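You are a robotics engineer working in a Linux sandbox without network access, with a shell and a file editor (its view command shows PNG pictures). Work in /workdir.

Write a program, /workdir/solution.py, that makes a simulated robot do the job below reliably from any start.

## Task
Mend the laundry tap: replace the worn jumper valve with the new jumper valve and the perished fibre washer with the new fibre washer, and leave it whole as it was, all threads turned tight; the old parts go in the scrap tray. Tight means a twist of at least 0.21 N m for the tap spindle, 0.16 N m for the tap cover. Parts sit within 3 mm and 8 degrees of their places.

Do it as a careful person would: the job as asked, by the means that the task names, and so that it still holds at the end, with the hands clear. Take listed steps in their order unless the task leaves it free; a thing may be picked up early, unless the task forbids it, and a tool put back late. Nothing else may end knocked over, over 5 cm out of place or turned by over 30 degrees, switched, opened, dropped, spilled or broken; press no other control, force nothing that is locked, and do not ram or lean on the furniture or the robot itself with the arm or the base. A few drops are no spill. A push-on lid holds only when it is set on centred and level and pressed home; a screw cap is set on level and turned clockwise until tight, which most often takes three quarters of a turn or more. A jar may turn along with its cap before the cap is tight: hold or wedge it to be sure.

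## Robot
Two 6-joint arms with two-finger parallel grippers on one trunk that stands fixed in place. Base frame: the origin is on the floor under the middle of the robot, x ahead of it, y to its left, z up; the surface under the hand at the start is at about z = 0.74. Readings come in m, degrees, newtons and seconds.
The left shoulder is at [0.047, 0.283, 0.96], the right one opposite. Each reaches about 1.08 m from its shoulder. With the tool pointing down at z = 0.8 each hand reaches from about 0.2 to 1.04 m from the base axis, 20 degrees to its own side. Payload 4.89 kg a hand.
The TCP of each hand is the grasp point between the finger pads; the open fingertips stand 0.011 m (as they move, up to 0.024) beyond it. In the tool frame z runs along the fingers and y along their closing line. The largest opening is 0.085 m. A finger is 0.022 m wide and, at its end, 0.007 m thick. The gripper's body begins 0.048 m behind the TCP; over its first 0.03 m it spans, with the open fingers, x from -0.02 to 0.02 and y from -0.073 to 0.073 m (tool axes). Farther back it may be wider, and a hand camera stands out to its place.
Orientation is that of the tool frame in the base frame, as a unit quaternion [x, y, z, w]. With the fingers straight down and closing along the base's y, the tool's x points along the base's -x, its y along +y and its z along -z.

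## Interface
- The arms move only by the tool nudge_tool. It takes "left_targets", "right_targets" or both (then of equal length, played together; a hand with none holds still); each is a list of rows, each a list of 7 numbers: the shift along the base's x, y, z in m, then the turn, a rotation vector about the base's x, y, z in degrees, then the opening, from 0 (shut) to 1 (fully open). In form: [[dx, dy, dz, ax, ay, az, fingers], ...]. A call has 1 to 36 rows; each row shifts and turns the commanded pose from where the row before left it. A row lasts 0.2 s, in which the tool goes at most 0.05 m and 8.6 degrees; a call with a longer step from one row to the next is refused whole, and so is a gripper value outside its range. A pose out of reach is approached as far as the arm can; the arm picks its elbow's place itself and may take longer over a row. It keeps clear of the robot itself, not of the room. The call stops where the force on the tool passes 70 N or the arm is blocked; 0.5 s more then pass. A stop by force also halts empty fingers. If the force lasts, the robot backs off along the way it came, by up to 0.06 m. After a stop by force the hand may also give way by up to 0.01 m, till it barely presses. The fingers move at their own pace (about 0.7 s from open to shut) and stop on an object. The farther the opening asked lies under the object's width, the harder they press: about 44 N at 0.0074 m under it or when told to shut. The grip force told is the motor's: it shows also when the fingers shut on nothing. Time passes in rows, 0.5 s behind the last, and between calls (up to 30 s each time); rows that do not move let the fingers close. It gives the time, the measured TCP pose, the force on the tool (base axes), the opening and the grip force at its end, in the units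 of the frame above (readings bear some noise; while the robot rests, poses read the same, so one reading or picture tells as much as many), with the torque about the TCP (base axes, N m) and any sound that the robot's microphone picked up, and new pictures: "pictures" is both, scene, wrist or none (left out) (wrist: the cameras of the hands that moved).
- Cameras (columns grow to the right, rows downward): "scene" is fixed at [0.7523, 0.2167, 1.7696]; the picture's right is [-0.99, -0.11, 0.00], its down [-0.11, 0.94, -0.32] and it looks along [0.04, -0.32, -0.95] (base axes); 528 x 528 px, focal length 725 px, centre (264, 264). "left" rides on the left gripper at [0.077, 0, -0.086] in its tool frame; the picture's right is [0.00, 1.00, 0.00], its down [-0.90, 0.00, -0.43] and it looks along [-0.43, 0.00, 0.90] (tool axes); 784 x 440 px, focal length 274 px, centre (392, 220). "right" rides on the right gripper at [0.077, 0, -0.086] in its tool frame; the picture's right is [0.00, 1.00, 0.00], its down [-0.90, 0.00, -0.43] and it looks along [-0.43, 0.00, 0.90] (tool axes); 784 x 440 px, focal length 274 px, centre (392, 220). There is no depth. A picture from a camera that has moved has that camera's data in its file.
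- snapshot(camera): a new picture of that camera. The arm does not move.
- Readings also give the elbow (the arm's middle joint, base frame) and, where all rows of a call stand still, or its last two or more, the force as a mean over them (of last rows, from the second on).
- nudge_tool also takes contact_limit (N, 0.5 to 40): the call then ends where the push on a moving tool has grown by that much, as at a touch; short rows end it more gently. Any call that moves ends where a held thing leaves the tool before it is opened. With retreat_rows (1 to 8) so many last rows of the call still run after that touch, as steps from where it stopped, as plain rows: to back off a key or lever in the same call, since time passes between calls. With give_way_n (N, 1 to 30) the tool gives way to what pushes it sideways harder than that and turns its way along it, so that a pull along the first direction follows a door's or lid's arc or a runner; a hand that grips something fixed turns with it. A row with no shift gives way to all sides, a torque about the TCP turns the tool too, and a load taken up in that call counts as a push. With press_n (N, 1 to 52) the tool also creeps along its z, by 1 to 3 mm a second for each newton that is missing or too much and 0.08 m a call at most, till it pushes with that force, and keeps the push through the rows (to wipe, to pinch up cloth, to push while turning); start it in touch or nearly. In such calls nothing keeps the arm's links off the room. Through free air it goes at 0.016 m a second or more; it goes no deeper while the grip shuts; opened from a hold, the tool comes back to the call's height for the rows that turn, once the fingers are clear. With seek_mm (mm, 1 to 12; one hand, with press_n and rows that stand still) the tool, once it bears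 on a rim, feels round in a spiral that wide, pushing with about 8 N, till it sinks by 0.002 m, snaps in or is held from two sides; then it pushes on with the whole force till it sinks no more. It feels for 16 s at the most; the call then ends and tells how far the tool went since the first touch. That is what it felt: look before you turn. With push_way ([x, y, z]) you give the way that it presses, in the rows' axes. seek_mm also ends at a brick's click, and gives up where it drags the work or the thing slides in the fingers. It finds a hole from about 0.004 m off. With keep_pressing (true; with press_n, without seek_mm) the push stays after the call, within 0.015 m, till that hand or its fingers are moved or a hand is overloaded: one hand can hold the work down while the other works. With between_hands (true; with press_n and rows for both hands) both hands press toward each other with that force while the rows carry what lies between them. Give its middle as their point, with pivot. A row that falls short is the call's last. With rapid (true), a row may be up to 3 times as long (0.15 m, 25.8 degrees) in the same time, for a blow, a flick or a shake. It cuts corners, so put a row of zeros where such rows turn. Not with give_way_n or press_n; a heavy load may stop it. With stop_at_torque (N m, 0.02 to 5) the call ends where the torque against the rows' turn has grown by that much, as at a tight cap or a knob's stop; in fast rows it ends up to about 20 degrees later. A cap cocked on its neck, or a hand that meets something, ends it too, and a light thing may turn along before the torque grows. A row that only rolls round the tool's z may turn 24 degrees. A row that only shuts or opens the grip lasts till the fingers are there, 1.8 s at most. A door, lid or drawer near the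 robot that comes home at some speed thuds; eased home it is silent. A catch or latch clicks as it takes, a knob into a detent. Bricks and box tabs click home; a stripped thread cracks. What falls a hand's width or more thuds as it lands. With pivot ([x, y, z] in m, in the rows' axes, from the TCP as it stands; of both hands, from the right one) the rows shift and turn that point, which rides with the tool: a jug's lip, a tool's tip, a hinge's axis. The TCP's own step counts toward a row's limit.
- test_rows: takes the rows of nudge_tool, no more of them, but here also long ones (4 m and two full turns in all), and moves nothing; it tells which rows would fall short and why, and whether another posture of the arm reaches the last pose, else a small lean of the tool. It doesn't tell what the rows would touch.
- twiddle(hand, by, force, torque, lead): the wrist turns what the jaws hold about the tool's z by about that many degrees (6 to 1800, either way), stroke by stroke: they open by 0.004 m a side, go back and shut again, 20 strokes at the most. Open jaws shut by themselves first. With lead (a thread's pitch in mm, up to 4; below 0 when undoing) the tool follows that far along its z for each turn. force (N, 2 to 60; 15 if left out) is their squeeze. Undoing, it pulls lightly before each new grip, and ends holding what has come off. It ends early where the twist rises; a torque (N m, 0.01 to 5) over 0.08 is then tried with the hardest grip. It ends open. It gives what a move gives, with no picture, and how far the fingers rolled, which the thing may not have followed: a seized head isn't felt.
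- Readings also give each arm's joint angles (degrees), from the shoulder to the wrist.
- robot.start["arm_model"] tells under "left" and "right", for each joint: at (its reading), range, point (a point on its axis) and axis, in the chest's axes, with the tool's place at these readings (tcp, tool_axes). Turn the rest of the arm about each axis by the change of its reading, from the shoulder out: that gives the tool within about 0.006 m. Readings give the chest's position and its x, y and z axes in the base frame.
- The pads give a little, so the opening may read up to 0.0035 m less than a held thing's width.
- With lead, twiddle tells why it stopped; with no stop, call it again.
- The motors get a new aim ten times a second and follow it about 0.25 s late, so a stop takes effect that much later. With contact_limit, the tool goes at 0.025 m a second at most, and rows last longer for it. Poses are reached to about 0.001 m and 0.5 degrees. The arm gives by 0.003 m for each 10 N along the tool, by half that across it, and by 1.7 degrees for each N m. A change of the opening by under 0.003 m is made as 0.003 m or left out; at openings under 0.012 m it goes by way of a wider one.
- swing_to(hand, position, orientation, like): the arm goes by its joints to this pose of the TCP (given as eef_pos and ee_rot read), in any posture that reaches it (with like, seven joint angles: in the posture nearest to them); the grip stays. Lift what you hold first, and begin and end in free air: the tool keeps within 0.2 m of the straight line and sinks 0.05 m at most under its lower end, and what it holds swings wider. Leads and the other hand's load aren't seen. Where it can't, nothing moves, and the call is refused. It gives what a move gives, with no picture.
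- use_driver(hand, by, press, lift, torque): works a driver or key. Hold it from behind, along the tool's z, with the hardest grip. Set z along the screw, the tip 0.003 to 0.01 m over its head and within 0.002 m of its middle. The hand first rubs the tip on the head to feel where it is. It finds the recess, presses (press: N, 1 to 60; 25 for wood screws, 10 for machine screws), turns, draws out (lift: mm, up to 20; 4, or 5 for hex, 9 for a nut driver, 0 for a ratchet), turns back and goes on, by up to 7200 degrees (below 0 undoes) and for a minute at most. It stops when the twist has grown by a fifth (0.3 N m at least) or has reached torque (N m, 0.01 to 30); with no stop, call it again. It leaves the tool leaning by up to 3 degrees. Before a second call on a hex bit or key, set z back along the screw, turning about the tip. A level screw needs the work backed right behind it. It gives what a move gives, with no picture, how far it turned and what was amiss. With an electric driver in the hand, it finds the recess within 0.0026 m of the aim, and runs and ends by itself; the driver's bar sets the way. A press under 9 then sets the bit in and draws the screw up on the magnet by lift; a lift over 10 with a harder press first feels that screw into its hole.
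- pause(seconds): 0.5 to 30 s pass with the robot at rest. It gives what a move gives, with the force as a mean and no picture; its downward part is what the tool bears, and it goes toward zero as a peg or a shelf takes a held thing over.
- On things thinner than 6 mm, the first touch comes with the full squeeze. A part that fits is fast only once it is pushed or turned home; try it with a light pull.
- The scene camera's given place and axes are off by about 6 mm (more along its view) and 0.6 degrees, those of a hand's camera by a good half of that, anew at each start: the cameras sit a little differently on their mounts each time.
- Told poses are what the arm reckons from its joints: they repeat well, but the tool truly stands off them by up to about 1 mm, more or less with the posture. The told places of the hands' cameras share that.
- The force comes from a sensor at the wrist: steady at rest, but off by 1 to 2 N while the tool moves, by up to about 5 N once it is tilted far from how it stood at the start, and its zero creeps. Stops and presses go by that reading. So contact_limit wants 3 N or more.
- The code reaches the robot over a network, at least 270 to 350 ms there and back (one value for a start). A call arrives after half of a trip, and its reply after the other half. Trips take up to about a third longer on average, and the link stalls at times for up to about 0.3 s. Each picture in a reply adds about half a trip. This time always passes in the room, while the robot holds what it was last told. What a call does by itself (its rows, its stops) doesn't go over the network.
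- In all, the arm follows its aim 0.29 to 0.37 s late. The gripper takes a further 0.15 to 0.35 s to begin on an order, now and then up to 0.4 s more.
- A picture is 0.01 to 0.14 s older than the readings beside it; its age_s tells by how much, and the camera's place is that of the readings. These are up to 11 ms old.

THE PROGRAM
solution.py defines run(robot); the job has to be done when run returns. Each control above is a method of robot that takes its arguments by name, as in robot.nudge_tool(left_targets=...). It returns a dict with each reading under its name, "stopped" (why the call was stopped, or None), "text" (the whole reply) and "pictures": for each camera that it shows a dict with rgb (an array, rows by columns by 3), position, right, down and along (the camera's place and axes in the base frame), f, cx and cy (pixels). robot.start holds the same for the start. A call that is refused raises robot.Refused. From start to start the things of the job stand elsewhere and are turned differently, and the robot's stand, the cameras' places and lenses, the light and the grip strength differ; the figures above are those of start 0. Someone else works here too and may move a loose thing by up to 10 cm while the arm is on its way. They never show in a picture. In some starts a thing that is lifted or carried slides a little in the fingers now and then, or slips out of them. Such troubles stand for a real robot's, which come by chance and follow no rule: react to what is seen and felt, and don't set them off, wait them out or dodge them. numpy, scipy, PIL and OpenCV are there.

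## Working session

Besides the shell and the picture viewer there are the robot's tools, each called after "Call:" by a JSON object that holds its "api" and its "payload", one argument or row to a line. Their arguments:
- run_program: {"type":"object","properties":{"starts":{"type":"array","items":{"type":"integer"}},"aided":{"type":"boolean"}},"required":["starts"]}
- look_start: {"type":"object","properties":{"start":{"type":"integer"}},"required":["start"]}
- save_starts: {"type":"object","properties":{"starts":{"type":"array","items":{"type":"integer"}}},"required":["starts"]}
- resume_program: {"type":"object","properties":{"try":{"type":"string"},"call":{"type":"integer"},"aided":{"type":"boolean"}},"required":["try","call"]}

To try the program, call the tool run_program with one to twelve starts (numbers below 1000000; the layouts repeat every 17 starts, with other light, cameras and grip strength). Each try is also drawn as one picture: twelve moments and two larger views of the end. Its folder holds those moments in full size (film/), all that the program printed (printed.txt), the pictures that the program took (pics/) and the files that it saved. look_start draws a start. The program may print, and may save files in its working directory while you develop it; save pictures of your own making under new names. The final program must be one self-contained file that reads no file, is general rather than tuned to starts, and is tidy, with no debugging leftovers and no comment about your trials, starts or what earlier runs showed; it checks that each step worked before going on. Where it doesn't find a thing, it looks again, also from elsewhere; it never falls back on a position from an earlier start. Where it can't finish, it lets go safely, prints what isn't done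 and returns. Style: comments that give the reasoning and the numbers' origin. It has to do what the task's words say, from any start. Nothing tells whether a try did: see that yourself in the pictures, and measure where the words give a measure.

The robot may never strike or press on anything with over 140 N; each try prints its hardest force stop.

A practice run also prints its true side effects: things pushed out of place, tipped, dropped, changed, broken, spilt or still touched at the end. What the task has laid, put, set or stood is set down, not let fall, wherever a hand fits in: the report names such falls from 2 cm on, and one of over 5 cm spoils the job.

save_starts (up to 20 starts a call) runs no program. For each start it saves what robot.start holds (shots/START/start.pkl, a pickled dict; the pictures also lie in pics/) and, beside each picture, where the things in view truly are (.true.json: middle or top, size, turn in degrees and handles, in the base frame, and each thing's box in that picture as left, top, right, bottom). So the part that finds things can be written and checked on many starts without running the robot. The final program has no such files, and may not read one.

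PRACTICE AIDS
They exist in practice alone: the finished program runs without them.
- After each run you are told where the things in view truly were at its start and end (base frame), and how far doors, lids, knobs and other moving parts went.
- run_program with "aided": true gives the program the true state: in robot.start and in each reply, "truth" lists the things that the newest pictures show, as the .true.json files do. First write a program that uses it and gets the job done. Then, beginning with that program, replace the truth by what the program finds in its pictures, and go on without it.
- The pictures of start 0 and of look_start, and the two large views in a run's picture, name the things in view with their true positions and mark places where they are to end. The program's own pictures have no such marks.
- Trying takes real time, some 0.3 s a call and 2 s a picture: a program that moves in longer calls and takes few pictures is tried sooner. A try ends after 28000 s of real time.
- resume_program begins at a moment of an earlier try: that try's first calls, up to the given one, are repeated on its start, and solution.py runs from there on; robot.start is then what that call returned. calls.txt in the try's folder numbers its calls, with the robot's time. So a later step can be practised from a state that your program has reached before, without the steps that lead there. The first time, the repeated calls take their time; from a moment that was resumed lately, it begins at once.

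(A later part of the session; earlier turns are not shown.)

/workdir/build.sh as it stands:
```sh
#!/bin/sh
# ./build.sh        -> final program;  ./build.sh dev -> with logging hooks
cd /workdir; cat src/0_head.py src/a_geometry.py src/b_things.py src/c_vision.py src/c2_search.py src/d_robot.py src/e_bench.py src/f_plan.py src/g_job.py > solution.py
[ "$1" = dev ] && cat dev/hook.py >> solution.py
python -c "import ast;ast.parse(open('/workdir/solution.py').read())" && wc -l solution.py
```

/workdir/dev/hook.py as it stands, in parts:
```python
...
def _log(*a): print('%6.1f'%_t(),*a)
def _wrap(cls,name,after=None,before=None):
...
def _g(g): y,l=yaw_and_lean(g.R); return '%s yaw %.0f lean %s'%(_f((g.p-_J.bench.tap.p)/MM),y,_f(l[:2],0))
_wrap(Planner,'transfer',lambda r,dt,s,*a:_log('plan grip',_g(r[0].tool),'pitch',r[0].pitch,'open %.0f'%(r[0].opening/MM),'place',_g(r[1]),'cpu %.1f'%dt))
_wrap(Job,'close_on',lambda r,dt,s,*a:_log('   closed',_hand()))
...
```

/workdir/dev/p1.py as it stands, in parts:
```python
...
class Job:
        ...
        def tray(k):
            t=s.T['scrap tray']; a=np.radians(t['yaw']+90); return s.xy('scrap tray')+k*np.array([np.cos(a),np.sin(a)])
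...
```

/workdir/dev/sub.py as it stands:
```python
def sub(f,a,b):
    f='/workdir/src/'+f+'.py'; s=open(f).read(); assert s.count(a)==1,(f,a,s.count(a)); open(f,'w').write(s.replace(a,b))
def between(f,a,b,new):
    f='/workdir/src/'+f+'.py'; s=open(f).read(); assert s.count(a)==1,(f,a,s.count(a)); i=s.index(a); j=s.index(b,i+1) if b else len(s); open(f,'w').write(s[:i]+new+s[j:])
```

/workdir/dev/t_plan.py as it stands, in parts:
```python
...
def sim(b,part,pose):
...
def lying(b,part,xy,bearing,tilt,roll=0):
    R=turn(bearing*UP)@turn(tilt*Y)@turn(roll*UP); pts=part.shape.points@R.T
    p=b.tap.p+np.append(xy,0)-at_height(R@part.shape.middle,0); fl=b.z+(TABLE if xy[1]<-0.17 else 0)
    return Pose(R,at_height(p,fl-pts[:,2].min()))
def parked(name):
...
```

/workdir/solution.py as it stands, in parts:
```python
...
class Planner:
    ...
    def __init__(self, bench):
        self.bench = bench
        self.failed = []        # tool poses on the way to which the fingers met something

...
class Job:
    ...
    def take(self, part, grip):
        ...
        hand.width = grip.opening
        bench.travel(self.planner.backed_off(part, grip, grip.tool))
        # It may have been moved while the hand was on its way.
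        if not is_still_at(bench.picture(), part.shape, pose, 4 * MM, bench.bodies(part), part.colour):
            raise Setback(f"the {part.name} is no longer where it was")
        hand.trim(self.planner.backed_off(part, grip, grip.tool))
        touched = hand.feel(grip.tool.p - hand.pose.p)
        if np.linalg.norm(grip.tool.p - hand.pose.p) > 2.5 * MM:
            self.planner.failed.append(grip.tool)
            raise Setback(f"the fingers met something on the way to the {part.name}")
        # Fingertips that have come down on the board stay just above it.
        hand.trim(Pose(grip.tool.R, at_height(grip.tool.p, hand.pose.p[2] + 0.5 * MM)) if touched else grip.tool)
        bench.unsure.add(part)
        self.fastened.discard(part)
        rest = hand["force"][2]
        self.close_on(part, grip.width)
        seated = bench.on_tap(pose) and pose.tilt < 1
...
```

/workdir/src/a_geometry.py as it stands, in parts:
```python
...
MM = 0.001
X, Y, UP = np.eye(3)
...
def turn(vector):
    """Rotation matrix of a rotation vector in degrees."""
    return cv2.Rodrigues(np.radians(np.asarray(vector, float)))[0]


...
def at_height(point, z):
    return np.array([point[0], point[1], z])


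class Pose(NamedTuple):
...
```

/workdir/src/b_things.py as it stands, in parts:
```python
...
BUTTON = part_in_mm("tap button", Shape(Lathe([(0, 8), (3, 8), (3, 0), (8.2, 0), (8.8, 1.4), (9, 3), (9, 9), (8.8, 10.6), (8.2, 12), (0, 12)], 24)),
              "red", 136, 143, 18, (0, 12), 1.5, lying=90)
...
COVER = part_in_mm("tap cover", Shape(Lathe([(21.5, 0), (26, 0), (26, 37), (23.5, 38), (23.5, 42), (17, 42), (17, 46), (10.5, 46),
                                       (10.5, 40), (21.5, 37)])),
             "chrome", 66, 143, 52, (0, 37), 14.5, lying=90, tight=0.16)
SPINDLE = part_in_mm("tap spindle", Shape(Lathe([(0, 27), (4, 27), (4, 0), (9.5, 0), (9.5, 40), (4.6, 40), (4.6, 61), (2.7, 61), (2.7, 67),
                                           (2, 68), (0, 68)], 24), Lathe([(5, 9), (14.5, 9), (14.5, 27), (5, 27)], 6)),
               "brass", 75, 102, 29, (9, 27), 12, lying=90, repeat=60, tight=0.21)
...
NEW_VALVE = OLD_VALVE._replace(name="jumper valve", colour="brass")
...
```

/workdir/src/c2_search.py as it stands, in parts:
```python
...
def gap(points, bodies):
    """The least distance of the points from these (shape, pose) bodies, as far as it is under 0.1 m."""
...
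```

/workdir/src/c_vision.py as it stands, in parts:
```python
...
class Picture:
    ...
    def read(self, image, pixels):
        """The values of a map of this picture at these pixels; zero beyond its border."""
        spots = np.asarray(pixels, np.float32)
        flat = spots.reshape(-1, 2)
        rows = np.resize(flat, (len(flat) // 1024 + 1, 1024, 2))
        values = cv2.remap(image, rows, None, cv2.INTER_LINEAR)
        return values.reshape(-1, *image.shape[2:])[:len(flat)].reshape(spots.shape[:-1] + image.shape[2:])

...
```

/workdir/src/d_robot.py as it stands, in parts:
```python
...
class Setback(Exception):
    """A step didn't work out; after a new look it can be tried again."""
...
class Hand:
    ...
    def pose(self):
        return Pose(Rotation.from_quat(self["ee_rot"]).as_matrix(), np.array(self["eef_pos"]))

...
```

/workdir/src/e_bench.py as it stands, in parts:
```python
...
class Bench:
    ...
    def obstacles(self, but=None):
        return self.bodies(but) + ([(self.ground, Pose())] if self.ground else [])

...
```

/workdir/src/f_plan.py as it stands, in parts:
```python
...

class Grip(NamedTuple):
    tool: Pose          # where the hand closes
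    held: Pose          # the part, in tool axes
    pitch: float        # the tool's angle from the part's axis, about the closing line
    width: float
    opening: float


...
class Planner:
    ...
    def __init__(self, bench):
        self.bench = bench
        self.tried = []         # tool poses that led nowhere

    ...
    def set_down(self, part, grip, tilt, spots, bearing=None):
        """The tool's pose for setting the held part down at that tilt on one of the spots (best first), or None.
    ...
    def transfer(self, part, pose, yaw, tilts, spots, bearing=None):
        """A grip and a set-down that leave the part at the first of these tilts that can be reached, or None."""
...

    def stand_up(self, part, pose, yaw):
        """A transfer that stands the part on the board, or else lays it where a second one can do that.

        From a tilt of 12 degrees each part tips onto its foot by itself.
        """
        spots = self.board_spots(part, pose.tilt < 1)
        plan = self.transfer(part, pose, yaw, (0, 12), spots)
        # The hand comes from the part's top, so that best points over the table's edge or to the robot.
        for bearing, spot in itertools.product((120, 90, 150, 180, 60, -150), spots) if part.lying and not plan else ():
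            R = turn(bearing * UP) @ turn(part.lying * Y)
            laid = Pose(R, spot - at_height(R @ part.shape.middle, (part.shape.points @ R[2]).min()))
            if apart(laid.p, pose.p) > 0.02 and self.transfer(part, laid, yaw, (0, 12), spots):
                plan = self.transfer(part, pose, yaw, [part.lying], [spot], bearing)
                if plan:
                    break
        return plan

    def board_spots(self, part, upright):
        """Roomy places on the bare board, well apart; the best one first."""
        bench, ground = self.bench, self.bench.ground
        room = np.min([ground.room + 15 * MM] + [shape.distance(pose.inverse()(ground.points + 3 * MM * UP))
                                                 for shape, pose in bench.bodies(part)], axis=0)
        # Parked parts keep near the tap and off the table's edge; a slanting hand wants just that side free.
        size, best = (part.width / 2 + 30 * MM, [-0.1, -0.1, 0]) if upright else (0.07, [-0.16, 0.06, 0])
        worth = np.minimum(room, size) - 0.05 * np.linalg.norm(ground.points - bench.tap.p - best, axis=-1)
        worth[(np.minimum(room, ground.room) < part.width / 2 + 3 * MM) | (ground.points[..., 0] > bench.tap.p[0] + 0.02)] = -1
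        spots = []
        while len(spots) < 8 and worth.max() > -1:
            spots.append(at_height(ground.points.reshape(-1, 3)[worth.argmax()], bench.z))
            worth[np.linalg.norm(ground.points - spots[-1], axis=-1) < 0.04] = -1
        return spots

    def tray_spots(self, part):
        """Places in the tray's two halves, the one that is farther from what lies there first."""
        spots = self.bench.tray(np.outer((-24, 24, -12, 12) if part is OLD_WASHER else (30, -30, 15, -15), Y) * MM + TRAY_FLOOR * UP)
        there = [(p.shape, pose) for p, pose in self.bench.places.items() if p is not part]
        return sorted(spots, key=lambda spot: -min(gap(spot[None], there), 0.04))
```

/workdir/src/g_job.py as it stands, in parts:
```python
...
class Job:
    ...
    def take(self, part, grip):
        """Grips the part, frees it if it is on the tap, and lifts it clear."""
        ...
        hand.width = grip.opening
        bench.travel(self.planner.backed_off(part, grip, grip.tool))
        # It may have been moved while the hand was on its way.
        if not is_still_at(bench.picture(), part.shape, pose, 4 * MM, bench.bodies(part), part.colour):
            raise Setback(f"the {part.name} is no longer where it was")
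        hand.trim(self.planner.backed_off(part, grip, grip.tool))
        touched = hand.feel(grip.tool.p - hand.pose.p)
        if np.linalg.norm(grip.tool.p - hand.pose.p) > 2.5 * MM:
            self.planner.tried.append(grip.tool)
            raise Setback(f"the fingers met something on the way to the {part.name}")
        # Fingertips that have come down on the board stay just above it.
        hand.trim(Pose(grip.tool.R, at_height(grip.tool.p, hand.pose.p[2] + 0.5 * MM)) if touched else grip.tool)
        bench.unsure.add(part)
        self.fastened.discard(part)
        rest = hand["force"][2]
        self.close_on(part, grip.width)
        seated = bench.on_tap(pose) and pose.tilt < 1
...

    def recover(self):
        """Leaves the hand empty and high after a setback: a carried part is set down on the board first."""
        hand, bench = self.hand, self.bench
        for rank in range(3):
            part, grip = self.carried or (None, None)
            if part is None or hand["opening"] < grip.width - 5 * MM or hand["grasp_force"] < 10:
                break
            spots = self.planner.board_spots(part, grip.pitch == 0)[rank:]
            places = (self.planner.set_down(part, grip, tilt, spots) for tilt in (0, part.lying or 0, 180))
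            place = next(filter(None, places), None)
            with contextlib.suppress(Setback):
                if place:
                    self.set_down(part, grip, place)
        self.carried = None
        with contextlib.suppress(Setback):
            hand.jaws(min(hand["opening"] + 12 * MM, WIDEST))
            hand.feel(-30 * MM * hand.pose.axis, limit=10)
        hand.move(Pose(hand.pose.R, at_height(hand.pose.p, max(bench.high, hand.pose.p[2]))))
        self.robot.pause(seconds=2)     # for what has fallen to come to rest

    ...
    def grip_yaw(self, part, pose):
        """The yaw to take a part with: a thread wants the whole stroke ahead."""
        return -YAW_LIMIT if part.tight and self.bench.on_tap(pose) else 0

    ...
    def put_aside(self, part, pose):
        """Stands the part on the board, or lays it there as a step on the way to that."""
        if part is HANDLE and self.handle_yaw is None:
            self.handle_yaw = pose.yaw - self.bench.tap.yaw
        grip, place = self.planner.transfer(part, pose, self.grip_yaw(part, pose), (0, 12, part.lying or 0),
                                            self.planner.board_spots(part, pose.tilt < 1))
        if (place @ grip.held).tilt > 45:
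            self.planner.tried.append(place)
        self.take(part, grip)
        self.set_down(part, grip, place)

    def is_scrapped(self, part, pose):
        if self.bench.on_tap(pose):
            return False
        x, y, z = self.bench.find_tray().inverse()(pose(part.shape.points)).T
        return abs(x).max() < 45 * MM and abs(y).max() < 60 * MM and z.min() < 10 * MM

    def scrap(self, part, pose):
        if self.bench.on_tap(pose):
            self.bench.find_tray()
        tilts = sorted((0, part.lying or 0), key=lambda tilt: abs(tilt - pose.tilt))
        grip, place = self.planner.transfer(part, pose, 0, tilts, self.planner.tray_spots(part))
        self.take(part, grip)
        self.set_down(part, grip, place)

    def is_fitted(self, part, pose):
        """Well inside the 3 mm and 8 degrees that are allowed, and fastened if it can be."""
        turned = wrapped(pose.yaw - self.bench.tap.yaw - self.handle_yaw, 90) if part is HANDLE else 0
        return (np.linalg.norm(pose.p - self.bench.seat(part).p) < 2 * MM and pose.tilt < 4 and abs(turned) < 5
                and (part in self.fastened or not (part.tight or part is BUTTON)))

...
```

```bash
cd /workdir; cat > /tmp/ed.py <<'E'
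exec(open('/workdir/dev/sub.py').read())
between('f_plan','    def stand_up(self','    def board_spots','''    def lay_downs(self, part, spots):
        """The (spot, bearing) pairs at which the part, laid on its side, could be stood up in one go."""
        # The hand comes from the part's top, so that best points to the robot or over the table's edge.
        for spot, bearing in itertools.product(spots[:4], (120, 180, 75)):
            R = turn(bearing * UP) @ turn(part.lying * Y)
            laid = Pose(R, spot - at_height(R @ part.shape.middle, (part.shape.points @ R[2]).min()))
            if self.transfer(part, laid, 0, STANDING, spots):
                yield spot, bearing

    def stand_up(self, part, pose, yaw):
        """A transfer that stands the part on the board, or else lays it where a second one can; or None."""
        spots = self.board_spots(part, pose.tilt < 1)
        plan = self.transfer(part, pose, yaw, STANDING, spots)
        if plan or not part.lying:
            return plan
        plans = (self.transfer(part, pose, yaw, [part.lying], [spot], bearing) for spot, bearing in self.lay_downs(part, spots))
        return next(filter(None, itertools.islice(plans, 5)), None)

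''')
sub('f_plan','''board


class Grip''','''board
STANDING = (0, 12)      # tilts to stand a part down at; from 12 degrees each tips onto its foot by itself


class Grip''')
between('g_job','''        grip, place = self.planner.transfer(part, pose, self.grip_yaw''','''    def is_scrapped''','''        self.carry(part, self.planner.stand_up(part, pose, self.grip_yaw(part, pose)))

''')
between('g_job','''        grip, place = self.planner.transfer(part, pose, 0, tilts''','''    def is_fitted''','''        self.carry(part, self.planner.transfer(part, pose, 0, tilts, self.planner.tray_spots(part)))

''')
sub('g_job','''    def recover(self):''','''    def carry(self, part, plan):
        if plan is None:
            raise Setback(f"no way was found to take the {part.name} and set it down")
        grip, place = plan
        self.take(part, grip)
        self.set_down(part, grip, place)

    def recover(self):''')
E
python /tmp/ed.py
cat > /tmp/t1.py <<'E'
exec(open('/workdir/dev/t_plan.py').read())
rng=np.random.default_rng(int(sys.argv[1]))
for name in sys.argv[2:]:
    t=time.time(); b,out=parked(name); print(name,'tray',np.round((b.tray.p-b.tap.p)[:2]/MM),*out,'%.0fs'%(time.time()-t),flush=True)
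    keep=dict(b.places)
    for part in (NEW_VALVE,SPINDLE,COVER,BUTTON)*2:
        while True:
            xy=rng.uniform([-0.25,-0.2],[0.08,0.1]); pose=lying(b,part,xy,rng.uniform(-180,180),part.lying,rng.uniform(0,60)*0)
            if gap(pose(part.shape.points),b.obstacles(part))>0.5*MM: break
        n,log=sim(b,part,pose); print('   ',part.name,np.round(xy/MM),'b %.0f'%pose.bearing,'gap %.0f'%(gap(pose(part.shape.points),b.obstacles(part))/MM),n,log if n<0 or n>2 else '',flush=True); b.places=dict(keep)
E
(timeout 570 python /tmp/t1.py 3 030_start21 030_start26 030_start17 030_start20  > /tmp/o1 2>&1 &) ; timeout 570 python /tmp/t1.py 4 030_start24 030_start22 030_start23  030_start32 > /tmp/o2 2>&1; sleep 3; cat /tmp/o1 /tmp/o2
```

```text
030_start21 tray [-121. -136.] valve [ 23. -93.] button [-116.  -51.] handle [-182.  -33.] cover [-131.   27.] spindle [-230.  -93.] 4s
    jumper valve [-222. -129.] b 108 gap 6 2 
    tap spindle [-219.  -70.] b -8 gap 10 1 
    tap cover [  -8. -166.] b -39 gap 19 1 
    tap button [-108.  -24.] b 86 gap 21 2 
    jumper valve [-250.   92.] b -73 gap 13 1 
    tap spindle [ -20. -112.] b 134 gap 19 1 
    tap cover [-191.   24.] b 91 gap 5 1 
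    tap button [  54. -138.] b 126 gap 40 1 
030_start26 tray [-262.  -80.] valve [-161.   50.] button [-101.  -99.] handle [ -35. -117.] cover [-137.  -45.] spindle [-143. -132.] 13s
    jumper valve [ -17. -184.] b 65 gap 32 1 
    tap spindle [-70.  76.] b 23 gap 1 -1 ['NOWAY 26s']
    tap cover [  21. -124.] b -6 gap 5 1 
    tap button [ -58. -169.] b -21 gap 20 1 
    jumper valve [ -17. -174.] b -119 gap 18 2 
    tap spindle [-116.   -0.] b -60 gap 10 1 
    tap cover [  58. -127.] b -127 gap 37 1 
    tap button [  80. -157.] b 13 gap 77 2 
030_start17 tray [-229. -132.] valve [-123. -129.] button [-89. -93.] handle [-137.  -45.] cover [  10. -111.] spindle [-209.  -42.] 4s
    jumper valve [-233.  -24.] b -117 gap 11 -1 ['NOWAY 27s']
    tap spindle [-113.   54.] b -95 gap 21 1 
    tap cover [-127.   30.] b -2 gap 22 1 
    tap button [ -80. -152.] b -20 gap 29 2 
    jumper valve [-64.  89.] b -180 gap 25 1 
    tap spindle [ -30. -103.] b 61 gap 4 2 
    tap cover [-132.   16.] b -152 gap 5 1 
    tap button [39. 89.] b -131 gap 25 1 
030_start20 tray [-262.  -80.] valve [-170.  -32.] button [-101.  -99.] handle [ -35. -117.] cover [-161. -123.] spindle [-119.  -48.] 4s
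    jumper valve [ 45. -80.] b -83 gap 5 2 
    tap spindle [-106.  -31.] b -79 gap 16 2 
    tap cover [  45. -140.] b -31 gap 31 1 
030_start24 tray [-166.  -22.] valve [-253.  -81.] button [-89. -99.] handle [ -23. -117.] cover [-209. -129.] spindle [-131. -132.] 4s
    jumper valve [-50. -87.] b 109 gap 5 2 
    tap spindle [-135. -133.] b 8 gap 14 1 
    tap cover [ 42. -85.] b 86 gap 7 1 
    tap button [-85.  87.] b 145 gap 22 1 
    jumper valve [39. 75.] b -96 gap 2 2 
    tap spindle [ -91. -166.] b 60 gap 27 1 
    tap cover [-219. -156.] b 70 gap 44 1 
    tap button [-247. -114.] b 1 gap 7 2 
030_start22 tray [-176. -127.] valve [-155.  -13.] button [-80. -96.] handle [ -14. -114.] cover [-218.  -33.] spindle [-119.   27.] 4s
    jumper valve [-130.  -35.] b 125 gap 16 2 
    tap spindle [-229.   37.] b -149 gap 8 1 
    tap cover [-170.   89.] b -96 gap 27 1 
    tap button [24. 96.] b 74 gap 33 2 
    jumper valve [  5. -86.] b 102 gap 4 -1 ['NOWAY 25s']
    tap spindle [  58. -194.] b 167 gap 22 2 
    tap cover [-8. 85.] b -142 gap 2 1 
    tap button [-154.   46.] b -99 gap 15 2 
030_start23 tray [-217. -100.] valve [ 26. -93.] button [-101.  -99.] handle [-137.  -30.] cover [ -38. -117.] spindle [-119.   42.] 4s
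    jumper valve [-204.   42.] b -75 gap 31 1 
    tap spindle [-186.   12.] b -65 gap 8 1 
    tap cover [-169.   78.] b -61 gap 18 1 
    tap button [-197.   45.] b -119 gap 41 1 
    jumper valve [ 78. -75.] b 51 gap 9 2 
    tap spindle [-95.  69.] b -167 gap 1 -1 ['NOWAY 32s']
    tap cover [-203.   68.] b 143 gap 18 1 
    tap button [-142.   27.] b 93 gap 3 -1 ['NOWAY 65s']
030_start32 tray [-228. -132.] valve [-161.   54.] button [-101.  -99.] handle [ -35. -117.] cover [-134.  -33.] spindle [-206.  -42.] 13s
    jumper valve [-142. -141.] b 146 gap 10 2 
    tap spindle [-91.  67.] b 8 gap 9 1 
    tap cover [-108.   94.] b -24 gap 12 1 
    tap button [  56. -199.] b 69 gap 46 1 
    jumper valve [-143.   22.] b -130 gap 18 2 
    tap spindle [  52. -149.] b 151 gap 31 1 
    tap cover [-107.  -49.] b 89 gap 7 1 
    tap button [-20.  74.] b 85 gap 13 1 
```

```bash
cd /workdir; pkill -f t1.py; python - <<'E'
exec(open('/workdir/dev/sub.py').read())
sub('f_plan','self.tried = []         # tool poses that led nowhere','self.failed = []        # tool poses at which the hand met something unforeseen')
s=open('src/f_plan.py').read().replace('self.tried','self.failed'); open('src/f_plan.py','w').write(s)
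s=open('src/g_job.py').read().replace('planner.tried','planner.failed'); open('src/g_job.py','w').write(s)
h=open('dev/hook.py').read()
h=h.replace("_wrap(Planner,'transfer',lambda r,dt,s,*a:_log('plan grip',_g(r[0].tool),'pitch',r[0].pitch,'open %.0f'%(r[0].opening/MM),'place',_g(r[1]),'cpu %.1f'%dt))",
"_wrap(Job,'carry',before=lambda s,part,r:r and _log('plan grip',_g(r[0].tool),'pitch',r[0].pitch,'open %.0f'%(r[0].opening/MM),'place',_g(r[1]),'tilt %.0f'%(r[1]@r[0].held).tilt))")
open('dev/hook.py','w').write(h)
E
grep -n "failed\|tried" src/*.py; ls dev/extra.py; ./build.sh dev
```

```text
src/d_robot.py:11:    """A step didn't work out; after a new look it can be tried again."""
src/f_plan.py:40:        self.failed = []        # tool poses at which the hand met something unforeseen
src/f_plan.py:48:                        for other in self.failed)
src/g_job.py:49:            self.planner.failed.append(grip.tool)
src/g_job.py:81:            self.planner.failed.append(tool)
1691 solution.py
ls: cannot access 'dev/extra.py': No such file or directory
```

Call:
{"api": "run_program", "payload": {
  "starts": [213,219,205,206,212,214,215,216,217,218,220,230],
  "aided": true
}}

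```text
start 213: the program ran to its end; ended at 434 s after 158 calls; force stops 0; side effects: none; picture: runs/032_start213/film.png
truly, at the start (base frame, m): jumper valve middle [0.688, -0.369, 0.746], turned -163.0 degrees; fibre washer middle [0.555, -0.118, 0.76], turned 180.0 degrees; cross handle middle [0.82, -0.168, 0.875], turned -180.0 degrees; tap cover middle [0.82, -0.168, 0.838], turned 180.0 degrees; tap button middle [0.82, -0.168, 0.891], turned -180.0 degrees; tap scrap top [0.558, -0.248, 0.753], turned 180.0 degrees; scrap tray middle [0.558, -0.248, 0.76], turned 180.0 degrees; apricot towel middle [0.364, -0.17, 0.759], its own corners [[0.454, -0.084, 0.747], [0.271, -0.088, 0.747], [0.283, -0.265, 0.792], [0.456, -0.272, 0.747]], 30% lying open
truly, at the end (base frame, m): jumper valve middle [0.659, -0.115, 0.755], turned 45.0 degrees; fibre washer middle [0.555, -0.118, 0.76], turned 180.0 degrees; cross handle middle [0.82, -0.168, 0.875], turned -180.0 degrees; tap cover middle [0.82, -0.168, 0.838], turned 180.0 degrees; tap button middle [0.82, -0.168, 0.891], turned -180.0 degrees; tap scrap top [0.558, -0.248, 0.753], turned 180.0 degrees; scrap tray middle [0.558, -0.248, 0.76], turned 180.0 degrees; tap body middle [0.839, -0.168, 0.79], turned 180.0 degrees; tap board middle [0.82, -0.193, 0.753], turned 180.0 degrees; apricot towel middle [0.364, -0.17, 0.759], its own corners [[0.454, -0.084, 0.747], [0.271, -0.088, 0.747], [0.283, -0.265, 0.792], [0.456, -0.272, 0.747]], 30% lying open; towel basket middle [0.365, -0.178, 0.757], turned -180.0 degrees; tap leaflet middle [0.85, -0.515, 0.873], turned -169.0 degrees
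 fingers met something on the way to the jumper valve
Setback: the fingers met something on the way to the jumper valve
Setback: the fingers met something on the way to the jumper valve
Setback: the fingers met something on the way to the jumper valve
Setback: the fingers met something on the way to the jumper valve
Setback: the fingers met something on the way to the jumper valve
Setback: the fingers met something on the way to the jumper valve
Stopped, as the jumper valve couldn't be brought to its place. Not done: stand the jumper valve ready; take off the tap button; take off the cross han

start 219: the program ran to its end; ended at 1284 s after 576 calls; force stops 0; side effects: none; picture: runs/032_start219/film.png
truly, at the start (base frame, m): jumper valve middle [0.481, -0.162, 0.757], turned 99.0 degrees; fibre washer middle [0.555, -0.118, 0.76], turned -180.0 degrees; cross handle middle [0.82, -0.168, 0.875], turned -180.0 degrees; tap cover middle [0.82, -0.168, 0.838], turned 180.0 degrees; tap button middle [0.82, -0.168, 0.891], turned -180.0 degrees; tap scrap top [0.592, -0.3, 0.753], turned 89.0 degrees; scrap tray middle [0.592, -0.3, 0.76], turned 89.0 degrees; tap leaflet middle [0.785, -0.515, 0.873], turned -180.0 degrees
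truly, at the end (base frame, m): jumper valve middle [0.82, -0.168, 0.833], turned 46.0 degrees; fibre washer middle [0.82, -0.168, 0.831], turned 178.0 degrees; cross handle middle [0.821, -0.168, 0.875], turned -179.0 degrees; tap spindle middle [0.82, -0.168, 0.858], turned -125.0 degrees; tap cover middle [0.82, -0.168, 0.838], turned -122.0 degrees; tap button middle [0.82, -0.168, 0.891], turned -180.0 degrees; worn jumper valve middle [0.618, -0.299, 0.771], turned 179.0 degrees; perished fibre washer middle [0.578, -0.299, 0.754], turned 135.0 degrees; tap scrap top [0.592, -0.3, 0.753], turned 89.0 degrees; scrap tray middle [0.592, -0.3, 0.76], turned 89.0 degrees; tap leaflet middle [0.785, -0.515, 0.873], turned -180.0 degrees; tap body middle [0.839, -0.168, 0.79], turned 180.0 degrees; tap board middle [0.82, -0.193, 0.753], turned 180.0 degrees; apricot towel middle [0.364, -0.17, 0.759], its own corners [[0.454, -0.084, 0.747], [0.27, -0.088, 0.747], [0.283, -0.265, 0.792], [0.456, -0.272, 0.747]], 30% lying open; towel basket middle [0.365, -0.178, 0.757], turned -180.0 degrees
The tap is mended.

start 205: the program ran to its end; ended at 1207 s after 554 calls; force stops 0; side effects: none; picture: runs/032_start205/film.png
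truly, at the start (base frame, m): jumper valve middle [0.605, -0.036, 0.767], turned -142.0 degrees; fibre washer middle [0.555, -0.068, 0.76], turned -180.0 degrees; cross handle middle [0.82, -0.118, 0.875], turned -180.0 degrees; tap spindle middle [0.82, -0.118, 0.858], turned -180.0 degrees; tap cover middle [0.82, -0.118, 0.838], turned 180.0 degrees; tap button middle [0.82, -0.118, 0.891], turned -180.0 degrees; tap scrap top [0.563, -0.214, 0.753], turned 98.0 degrees; tap leaflet middle [0.794, -0.461, 0.873], turned 179.0 degrees; scrap tray middle [0.563, -0.214, 0.76], turned 98.0 degrees
truly, at the end (base frame, m): jumper valve middle [0.82, -0.118, 0.833], turned -140.0 degrees; fibre washer middle [0.82, -0.118, 0.831], turned 178.0 degrees; cross handle middle [0.821, -0.119, 0.875], turned -180.0 degrees; tap spindle middle [0.82, -0.118, 0.858], turned -126.0 degrees; tap cover middle [0.82, -0.118, 0.838], turned -123.0 degrees; tap button middle [0.82, -0.118, 0.891], turned -180.0 degrees; worn jumper valve middle [0.593, -0.21, 0.771], turned -180.0 degrees; perished fibre washer middle [0.551, -0.216, 0.754], turned 150.0 degrees; tap scrap top [0.563, -0.214, 0.753], turned 98.0 degrees; scrap tray middle [0.563, -0.214, 0.76], turned 98.0 degrees; apricot towel middle [0.364, -0.12, 0.759], its own corners [[0.454, -0.034, 0.747], [0.271, -0.038, 0.747], [0.283, -0.215, 0.792], [0.456, -0.222, 0.747]], 30% lying open; towel basket middle [0.365, -0.128, 0.757], turned -180.0 degrees; tap leaflet middle [0.794, -0.461, 0.873], turned 179.0 degrees; tap body middle [0.839, -0.118, 0.79], turned 180.0 degrees; tap board middle [0.82, -0.143, 0.753], turned 180.0 degrees
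The tap is mended.

start 206: the program ran to its end; ended at 1218 s after 568 calls; force stops 0; side effects: none; picture: runs/032_start206/film.png
truly, at the start (base frame, m): jumper valve middle [0.76, -0.265, 0.767], turned -115.0 degrees; fibre washer middle [0.555, -0.118, 0.76], turned -180.0 degrees; cross handle middle [0.82, -0.168, 0.875], turned -180.0 degrees; tap cover middle [0.82, -0.168, 0.838], turned 180.0 degrees; tap button middle [0.82, -0.168, 0.891], turned -180.0 degrees; tap scrap top [0.559, -0.225, 0.753], turned 163.0 degrees; tap leaflet middle [0.748, -0.527, 0.873], turned 163.0 degrees; apricot towel middle [0.364, -0.17, 0.759], its own corners [[0.454, -0.084, 0.747], [0.271, -0.088, 0.747], [0.283, -0.265, 0.792], [0.456, -0.272, 0.747]], 30% lying open; towel basket middle [0.365, -0.178, 0.757], turned -180.0 degrees; scrap tray middle [0.559, -0.225, 0.76], turned 163.0 degrees
truly, at the end (base frame, m): jumper valve middle [0.82, -0.169, 0.833], turned -110.0 degrees; fibre washer middle [0.82, -0.168, 0.831], turned 150.0 degrees; cross handle middle [0.82, -0.169, 0.875], turned -180.0 degrees; tap spindle middle [0.82, -0.168, 0.858], turned -125.0 degrees; tap cover middle [0.82, -0.168, 0.838], turned -117.0 degrees; tap button middle [0.82, -0.168, 0.891], turned -179.0 degrees; worn jumper valve middle [0.567, -0.197, 0.771], turned -179.0 degrees; perished fibre washer middle [0.556, -0.236, 0.754], turned -149.0 degrees; tap scrap top [0.559, -0.225, 0.753], turned 163.0 degrees; scrap tray middle [0.559, -0.225, 0.76], turned 163.0 degrees; apricot towel middle [0.364, -0.17, 0.759], its own corners [[0.454, -0.084, 0.747], [0.271, -0.088, 0.747], [0.283, -0.265, 0.792], [0.456, -0.272, 0.747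]], 30% lying open; towel basket middle [0.365, -0.178, 0.757], turned -180.0 degrees; tap body middle [0.839, -0.168, 0.79], turned -179.0 degrees; tap board middle [0.82, -0.193, 0.753], turned 180.0 degrees; tap leaflet middle [0.748, -0.527, 0.873], turned 163.0 degrees
The tap is mended.

start 212: the program ran to its end; ended at 889 s after 399 calls; force stops 0; side effects: none; picture: runs/032_start212/film.png
truly, at the start (base frame, m): jumper valve middle [0.774, -0.243, 0.767], turned -109.0 degrees; fibre washer middle [0.555, -0.068, 0.76], turned -180.0 degrees; cross handle middle [0.82, -0.118, 0.875], turned -180.0 degrees; tap cover middle [0.82, -0.118, 0.838], turned 180.0 degrees; tap button middle [0.82, -0.118, 0.891], turned -180.0 degrees; tap scrap top [0.613, -0.231, 0.753], turned 91.0 degrees; scrap tray middle [0.613, -0.231, 0.76], turned 91.0 degrees; tap leaflet middle [0.755, -0.495, 0.873], turned -166.0 degrees; apricot towel middle [0.364, -0.12, 0.759], its own corners [[0.454, -0.034, 0.747], [0.271, -0.038, 0.747], [0.283, -0.215, 0.792], [0.456, -0.222, 0.747]], 30% lying open; towel basket middle [0.365, -0.128, 0.757], turned -180.0 degrees
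truly, at the end (base frame, m): jumper valve middle [0.82, -0.118, 0.833], turned -109.0 degrees; fibre washer middle [0.632, -0.055, 0.75], turned 180.0 degrees; cross handle middle [0.687, -0.124, 0.759], turned -180.0 degrees; tap spindle middle [0.615, -0.142, 0.783], turned 90.0 degrees; tap cover middle [0.839, -0.229, 0.772], turned 90.0 degrees; tap button middle [0.719, -0.217, 0.755], turned -179.0 degrees; worn jumper valve middle [0.643, -0.23, 0.771], turned -167.0 degrees; perished fibre washer middle [0.601, -0.231, 0.754], turned 121.0 degrees; tap scrap top [0.613, -0.231, 0.753], turned 91.0 degrees; tap body middle [0.839, -0.118, 0.79], turned -180.0 degrees; scrap tray middle [0.613, -0.231, 0.76], turned 91.0 degrees; tap board middle [0.82, -0.143, 0.753], turned -180.0 degrees; apricot towel middle [0.364, -0.12, 0.759], its own corners [[0.454, -0.034, 0.747], [0.271, -0.038, 0.747], [0.283, -0.215, 0.792], [0.456, -0.222, 0.747]], 30% lying open; towel basket middle [0.365, -0.128, 0.757], turned -180.0 degrees
Setback: no way was found to take the fibre washer and set it down
Setback: no way was found to take the fibre washer and set it down
Setback: no way was found to take the fibre washer and set it down
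Setback: no way was found to take the fibre washer and set it down
Setback: no way was found to take the fibre washer and set it down
Setback: no way was found to take the fibre washer and set it down
Stopped, as the fibre washer couldn't be brought to its place. Not done: fit the fibre washer; fit the tap spindle; fit the tap cover; fit the cross h

start 214: the program ran to its end; ended at 1331 s after 601 calls; force stops 0; side effects: none; picture: runs/032_start214/film.png
truly, at the start (base frame, m): jumper valve middle [0.685, -0.264, 0.767], turned 49.0 degrees; fibre washer middle [0.555, -0.118, 0.76], turned -180.0 degrees; cross handle middle [0.82, -0.168, 0.875], turned -180.0 degrees; tap spindle middle [0.82, -0.168, 0.858], turned -180.0 degrees; tap cover middle [0.82, -0.168, 0.838], turned 180.0 degrees; tap button middle [0.82, -0.168, 0.891], turned -180.0 degrees; tap scrap top [0.558, -0.248, 0.753], turned 180.0 degrees; tap leaflet middle [0.703, -0.526, 0.873], turned -178.0 degrees; scrap tray middle [0.558, -0.248, 0.76], turned 180.0 degrees; apricot towel middle [0.364, -0.17, 0.759], its own corners [[0.454, -0.084, 0.747], [0.271, -0.088, 0.747], [0.283, -0.265, 0.792], [0.456, -0.272, 0.747]], 30% lying open; towel basket middle [0.365, -0.178, 0.757], turned -180.0 degrees
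truly, at the end (base frame, m): jumper valve middle [0.821, -0.168, 0.833], turned 49.0 degrees; fibre washer middle [0.821, -0.168, 0.831], turned -179.0 degrees; cross handle middle [0.821, -0.168, 0.875], turned -180.0 degrees; tap cover middle [0.82, -0.168, 0.838], turned -122.0 degrees; tap button middle [0.82, -0.168, 0.891], turned 180.0 degrees; worn jumper valve middle [0.559, -0.217, 0.771], turned -179.0 degrees; perished fibre washer middle [0.559, -0.261, 0.754], turned 135.0 degrees; tap scrap top [0.558, -0.248, 0.753], turned 180.0 degrees; scrap tray middle [0.558, -0.248, 0.76], turned 180.0 degrees; apricot towel middle [0.364, -0.17, 0.759], its own corners [[0.454, -0.084, 0.747], [0.271, -0.088, 0.747], [0.283, -0.265, 0.792], [0.456, -0.272, 0.747]], 30% lying open; towel basket middle [0.365, -0.178, 0.757], turned -180.0 degrees; tap body middle [0.839, -0.168, 0.79], turned 180.0 degrees; tap board middle [0.82, -0.193, 0.753], turned 180.0 degrees; tap leaflet middle [0.703, -0.526, 0.873], turned -178.0 degrees
Setback: the tap button is no longer where it was
The tap is mended.

start 215: the program did not end by itself; ended at 56 s after 35 calls; force stops 0; side effects: tap button is still touched; picture: runs/032_start215/film.png
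truly, at the start (base frame, m): jumper valve middle [0.566, -0.011, 0.767], turned -72.0 degrees; fibre washer middle [0.555, -0.068, 0.76], turned -180.0 degrees; cross handle middle [0.82, -0.118, 0.875], turned -180.0 degrees; tap cover middle [0.82, -0.118, 0.838], turned 180.0 degrees; tap button middle [0.82, -0.118, 0.891], turned -180.0 degrees; tap scrap top [0.558, -0.198, 0.753], turned 180.0 degrees; scrap tray middle [0.558, -0.198, 0.76], turned 180.0 degrees; tap leaflet middle [0.714, -0.429, 0.873], turned 172.0 degrees
truly, at the end (base frame, m): jumper valve middle [0.566, -0.011, 0.767], turned -72.0 degrees; fibre washer middle [0.555, -0.068, 0.76], turned 180.0 degrees; cross handle middle [0.82, -0.118, 0.875], turned -180.0 degrees; tap spindle middle [0.82, -0.118, 0.858], turned -180.0 degrees; tap cover middle [0.82, -0.118, 0.838], turned 180.0 degrees; tap button middle [0.82, -0.118, 0.891], turned 180.0 degrees; tap scrap top [0.558, -0.198, 0.753], turned 180.0 degrees; tap body middle [0.839, -0.118, 0.79], turned 180.0 degrees; tap board middle [0.82, -0.143, 0.753], turned 180.0 degrees; scrap tray middle [0.558, -0.198, 0.76], turned 180.0 degrees; tap leaflet middle [0.714, -0.429, 0.873], turned 172.0 degrees

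start 216: the program ran to its end; ended at 1218 s after 555 calls; force stops 0; side effects: none; picture: runs/032_start216/film.png
truly, at the start (base frame, m): jumper valve middle [0.758, -0.198, 0.767], turned -165.0 degrees; fibre washer middle [0.555, -0.068, 0.76], turned -180.0 degrees; cross handle middle [0.82, -0.118, 0.875], turned -180.0 degrees; tap spindle middle [0.82, -0.118, 0.858], turned -180.0 degrees; tap cover middle [0.82, -0.118, 0.838], turned 180.0 degrees; tap button middle [0.82, -0.118, 0.891], turned -180.0 degrees; tap scrap top [0.572, -0.183, 0.753], turned -169.0 degrees; tap leaflet middle [0.719, -0.455, 0.873], turned 171.0 degrees; scrap tray middle [0.572, -0.183, 0.76], turned -169.0 degrees
truly, at the end (base frame, m): jumper valve middle [0.819, -0.117, 0.833], turned -163.0 degrees; fibre washer middle [0.819, -0.117, 0.831], turned -180.0 degrees; cross handle middle [0.819, -0.117, 0.875], turned -180.0 degrees; tap cover middle [0.819, -0.117, 0.838], turned -121.0 degrees; tap button middle [0.819, -0.117, 0.891], turned -179.0 degrees; worn jumper valve middle [0.567, -0.153, 0.771], turned 179.0 degrees; perished fibre washer middle [0.575, -0.195, 0.754], turned 150.0 degrees; tap scrap top [0.573, -0.183, 0.753], turned -169.0 degrees; scrap tray middle [0.573, -0.183, 0.76], turned -169.0 degrees; tap leaflet middle [0.719, -0.455, 0.873], turned 171.0 degrees; apricot towel middle [0.364, -0.12, 0.759], its own corners [[0.454, -0.034, 0.747], [0.271, -0.038, 0.747], [0.283, -0.215, 0.792], [0.456, -0.222, 0.747]], 30% lying open; towel basket middle [0.365, -0.128, 0.757], turned -180.0 degrees; tap body middle [0.838, -0.116, 0.79], turned -178.0 degrees; tap board middle [0.821, -0.143, 0.753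], turned 180.0 degrees
The tap is mended.

start 217: the program did not end by itself; ended at 60 s after 35 calls; force stops 0; side effects: tap button is still touched; picture: runs/032_start217/film.png
truly, at the start (base frame, m): jumper valve middle [0.664, -0.269, 0.767], turned 139.0 degrees; fibre washer middle [0.555, -0.068, 0.76], turned -180.0 degrees; cross handle middle [0.82, -0.118, 0.875], turned -180.0 degrees; tap spindle middle [0.82, -0.118, 0.858], turned -180.0 degrees; tap cover middle [0.82, -0.118, 0.838], turned 180.0 degrees; tap button middle [0.82, -0.118, 0.891], turned -180.0 degrees; tap scrap top [0.658, -0.107, 0.753], turned -89.0 degrees; tap leaflet middle [0.696, -0.467, 0.873], turned -178.0 degrees; scrap tray middle [0.658, -0.107, 0.76], turned -89.0 degrees; apricot towel middle [0.364, -0.12, 0.759], its own corners [[0.454, -0.034, 0.747], [0.271, -0.038, 0.747], [0.283, -0.215, 0.792], [0.456, -0.222, 0.747]], 30% lying open; towel basket middle [0.365, -0.128, 0.757], turned -180.0 degrees
truly, at the end (base frame, m): jumper valve middle [0.664, -0.269, 0.767], turned 139.0 degrees; fibre washer middle [0.555, -0.068, 0.76], turned 180.0 degrees; cross handle middle [0.82, -0.118, 0.875], turned -180.0 degrees; tap spindle middle [0.82, -0.118, 0.858], turned -180.0 degrees; tap cover middle [0.82, -0.118, 0.838], turned 180.0 degrees; tap button middle [0.82, -0.118, 0.891], turned -180.0 degrees; tap scrap top [0.658, -0.107, 0.753], turned -89.0 degrees; tap body middle [0.839, -0.118, 0.79], turned 180.0 degrees; tap board middle [0.82, -0.143, 0.753], turned 180.0 degrees; scrap tray middle [0.658, -0.107, 0.76], turned -89.0 degrees; tap leaflet middle [0.696, -0.467, 0.873], turned -178.0 degrees

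start 218: the program ran to its end; ended at 1293 s after 567 calls; force stops 0; side effects: none; picture: runs/032_start218/film.png
truly, at the start (base frame, m): jumper valve middle [0.621, -0.112, 0.767], turned -74.0 degrees; fibre washer middle [0.555, -0.068, 0.76], turned -180.0 degrees; cross handle middle [0.82, -0.118, 0.875], turned -180.0 degrees; tap cover middle [0.82, -0.118, 0.838], turned 180.0 degrees; tap button middle [0.82, -0.118, 0.891], turned -180.0 degrees; tap scrap top [0.642, -0.252, 0.753], turned 81.0 degrees; tap leaflet middle [0.756, -0.473, 0.873], turned -175.0 degrees; scrap tray middle [0.642, -0.252, 0.76], turned 81.0 degrees; apricot towel middle [0.364, -0.12, 0.759], its own corners [[0.454, -0.034, 0.747], [0.271, -0.038, 0.747], [0.283, -0.215, 0.792], [0.456, -0.222, 0.747]], 30% lying open; towel basket middle [0.365, -0.128, 0.757], turned -180.0 degrees
truly, at the end (base frame, m): jumper valve middle [0.82, -0.118, 0.833], turned -74.0 degrees; fibre washer middle [0.82, -0.118, 0.831], turned -168.0 degrees; cross handle middle [0.821, -0.118, 0.875], turned -179.0 degrees; tap spindle middle [0.82, -0.118, 0.858], turned -125.0 degrees; tap cover middle [0.82, -0.118, 0.838], turned -128.0 degrees; tap button middle [0.82, -0.118, 0.891], turned -180.0 degrees; worn jumper valve middle [0.612, -0.248, 0.771], turned -179.0 degrees; perished fibre washer middle [0.654, -0.255, 0.754], turned -151.0 degrees; tap scrap top [0.642, -0.252, 0.753], turned 81.0 degrees; scrap tray middle [0.642, -0.252, 0.76], turned 81.0 degrees; tap leaflet middle [0.756, -0.473, 0.873], turned -175.0 degrees; tap body middle [0.839, -0.118, 0.79], turned 180.0 degrees; tap board middle [0.82, -0.143, 0.753], turned 180.0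 degrees; apricot towel middle [0.364, -0.12, 0.759], its own corners [[0.454, -0.034, 0.747], [0.271, -0.038, 0.747], [0.283, -0.215, 0.792], [0.456, -0.222, 0.747]], 30% lying open; towel basket middle [0.365, -0.128, 0.757], turned -180.0 degrees
Setback: stopped in row 7 (right hand): the held thing left the tool; the commanded pose is now the measured one
The tap is mended.

start 220: the program ran to its end; ended at 1215 s after 542 calls; force stops 0; side effects: none; picture: runs/032_start220/film.png
truly, at the start (base frame, m): jumper valve middle [0.646, -0.131, 0.767], turned -80.0 degrees; fibre washer middle [0.555, -0.068, 0.76], turned -180.0 degrees; cross handle middle [0.82, -0.118, 0.875], turned -180.0 degrees; tap spindle middle [0.82, -0.118, 0.858], turned -180.0 degrees; tap cover middle [0.82, -0.118, 0.838], turned 180.0 degrees; tap button middle [0.82, -0.118, 0.891], turned -180.0 degrees; tap scrap top [0.564, -0.242, 0.753], turned -153.0 degrees; scrap tray middle [0.564, -0.242, 0.76], turned -153.0 degrees; tap leaflet middle [0.913, -0.4, 0.873], turned -180.0 degrees
truly, at the end (base frame, m): jumper valve middle [0.82, -0.118, 0.833], turned -80.0 degrees; fibre washer middle [0.82, -0.118, 0.831], turned 180.0 degrees; cross handle middle [0.821, -0.118, 0.875], turned -179.0 degrees; tap spindle middle [0.821, -0.118, 0.858], turned -125.0 degrees; tap cover middle [0.821, -0.118, 0.838], turned -121.0 degrees; tap button middle [0.821, -0.118, 0.891], turned -180.0 degrees; worn jumper valve middle [0.55, -0.215, 0.771], turned -179.0 degrees; perished fibre washer middle [0.57, -0.252, 0.754], turned 165.0 degrees; tap scrap top [0.564, -0.242, 0.753], turned -153.0 degrees; scrap tray middle [0.564, -0.242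, 0.76], turned -153.0 degrees; apricot towel middle [0.364, -0.12, 0.759], its own corners [[0.454, -0.034, 0.747], [0.271, -0.038, 0.747], [0.283, -0.215, 0.792], [0.456, -0.222, 0.747]], 30% lying open; towel basket middle [0.365, -0.128, 0.757], turned -180.0 degrees; tap body middle [0.839, -0.118, 0.79], turned 180.0 degrees; tap board middle [0.82, -0.143, 0.753], turned 180.0 degrees; tap leaflet middle [0.913, -0.4, 0.873], turned -180.0 degrees
The tap is mended.

start 230: the program ran to its end; ended at 1265 s after 568 calls; force stops 0; side effects: none; picture: runs/032_start230/film.png
truly, at the start (base frame, m): jumper valve middle [0.688, -0.369, 0.746], turned -163.0 degrees; fibre washer middle [0.555, -0.118, 0.76], turned 180.0 degrees; cross handle middle [0.82, -0.168, 0.875], turned -180.0 degrees; tap cover middle [0.82, -0.168, 0.838], turned 180.0 degrees; tap button middle [0.82, -0.168, 0.891], turned -180.0 degrees; tap scrap top [0.558, -0.248, 0.753], turned 180.0 degrees; scrap tray middle [0.558, -0.248, 0.76], turned 180.0 degrees; apricot towel middle [0.364, -0.17, 0.759], its own corners [[0.454, -0.084, 0.747], [0.271, -0.088, 0.747], [0.283, -0.265, 0.792], [0.456, -0.272, 0.747]], 30% lying open
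truly, at the end (base frame, m): jumper valve middle [0.82, -0.168, 0.833], turned -51.0 degrees; fibre washer middle [0.82, -0.168, 0.831], turned 178.0 degrees; cross handle middle [0.821, -0.168, 0.875], turned -180.0 degrees; tap spindle middle [0.82, -0.168, 0.858], turned -124.0 degrees; tap cover middle [0.82, -0.168, 0.838], turned -122.0 degrees; tap button middle [0.82, -0.168, 0.891], turned -180.0 degrees; worn jumper valve middle [0.557, -0.218, 0.771], turned -180.0 degrees; perished fibre washer middle [0.558, -0.261, 0.754], turned 135.0 degrees; tap scrap top [0.558, -0.248, 0.753], turned 180.0 degrees; scrap tray middle [0.558, -0.248, 0.76], turned 180.0 degrees; apricot towel middle [0.364, -0.17, 0.759], its own corners [[0.454, -0.084, 0.747], [0.271, -0.088, 0.747], [0.283, -0.265, 0.792], [0.456, -0.272, 0.747]], 30% lying open; towel basket middle [0.365, -0.178, 0.757], turned -180.0 degrees; tap body middle [0.839, -0.168, 0.79], turned 180.0 degrees; tap board middle [0.82, -0.193, 0.753], turned 180.0 degrees; tap leaflet middle [0.85, -0.515, 0.873], turned -169.0 degrees
The tap is mended.
```

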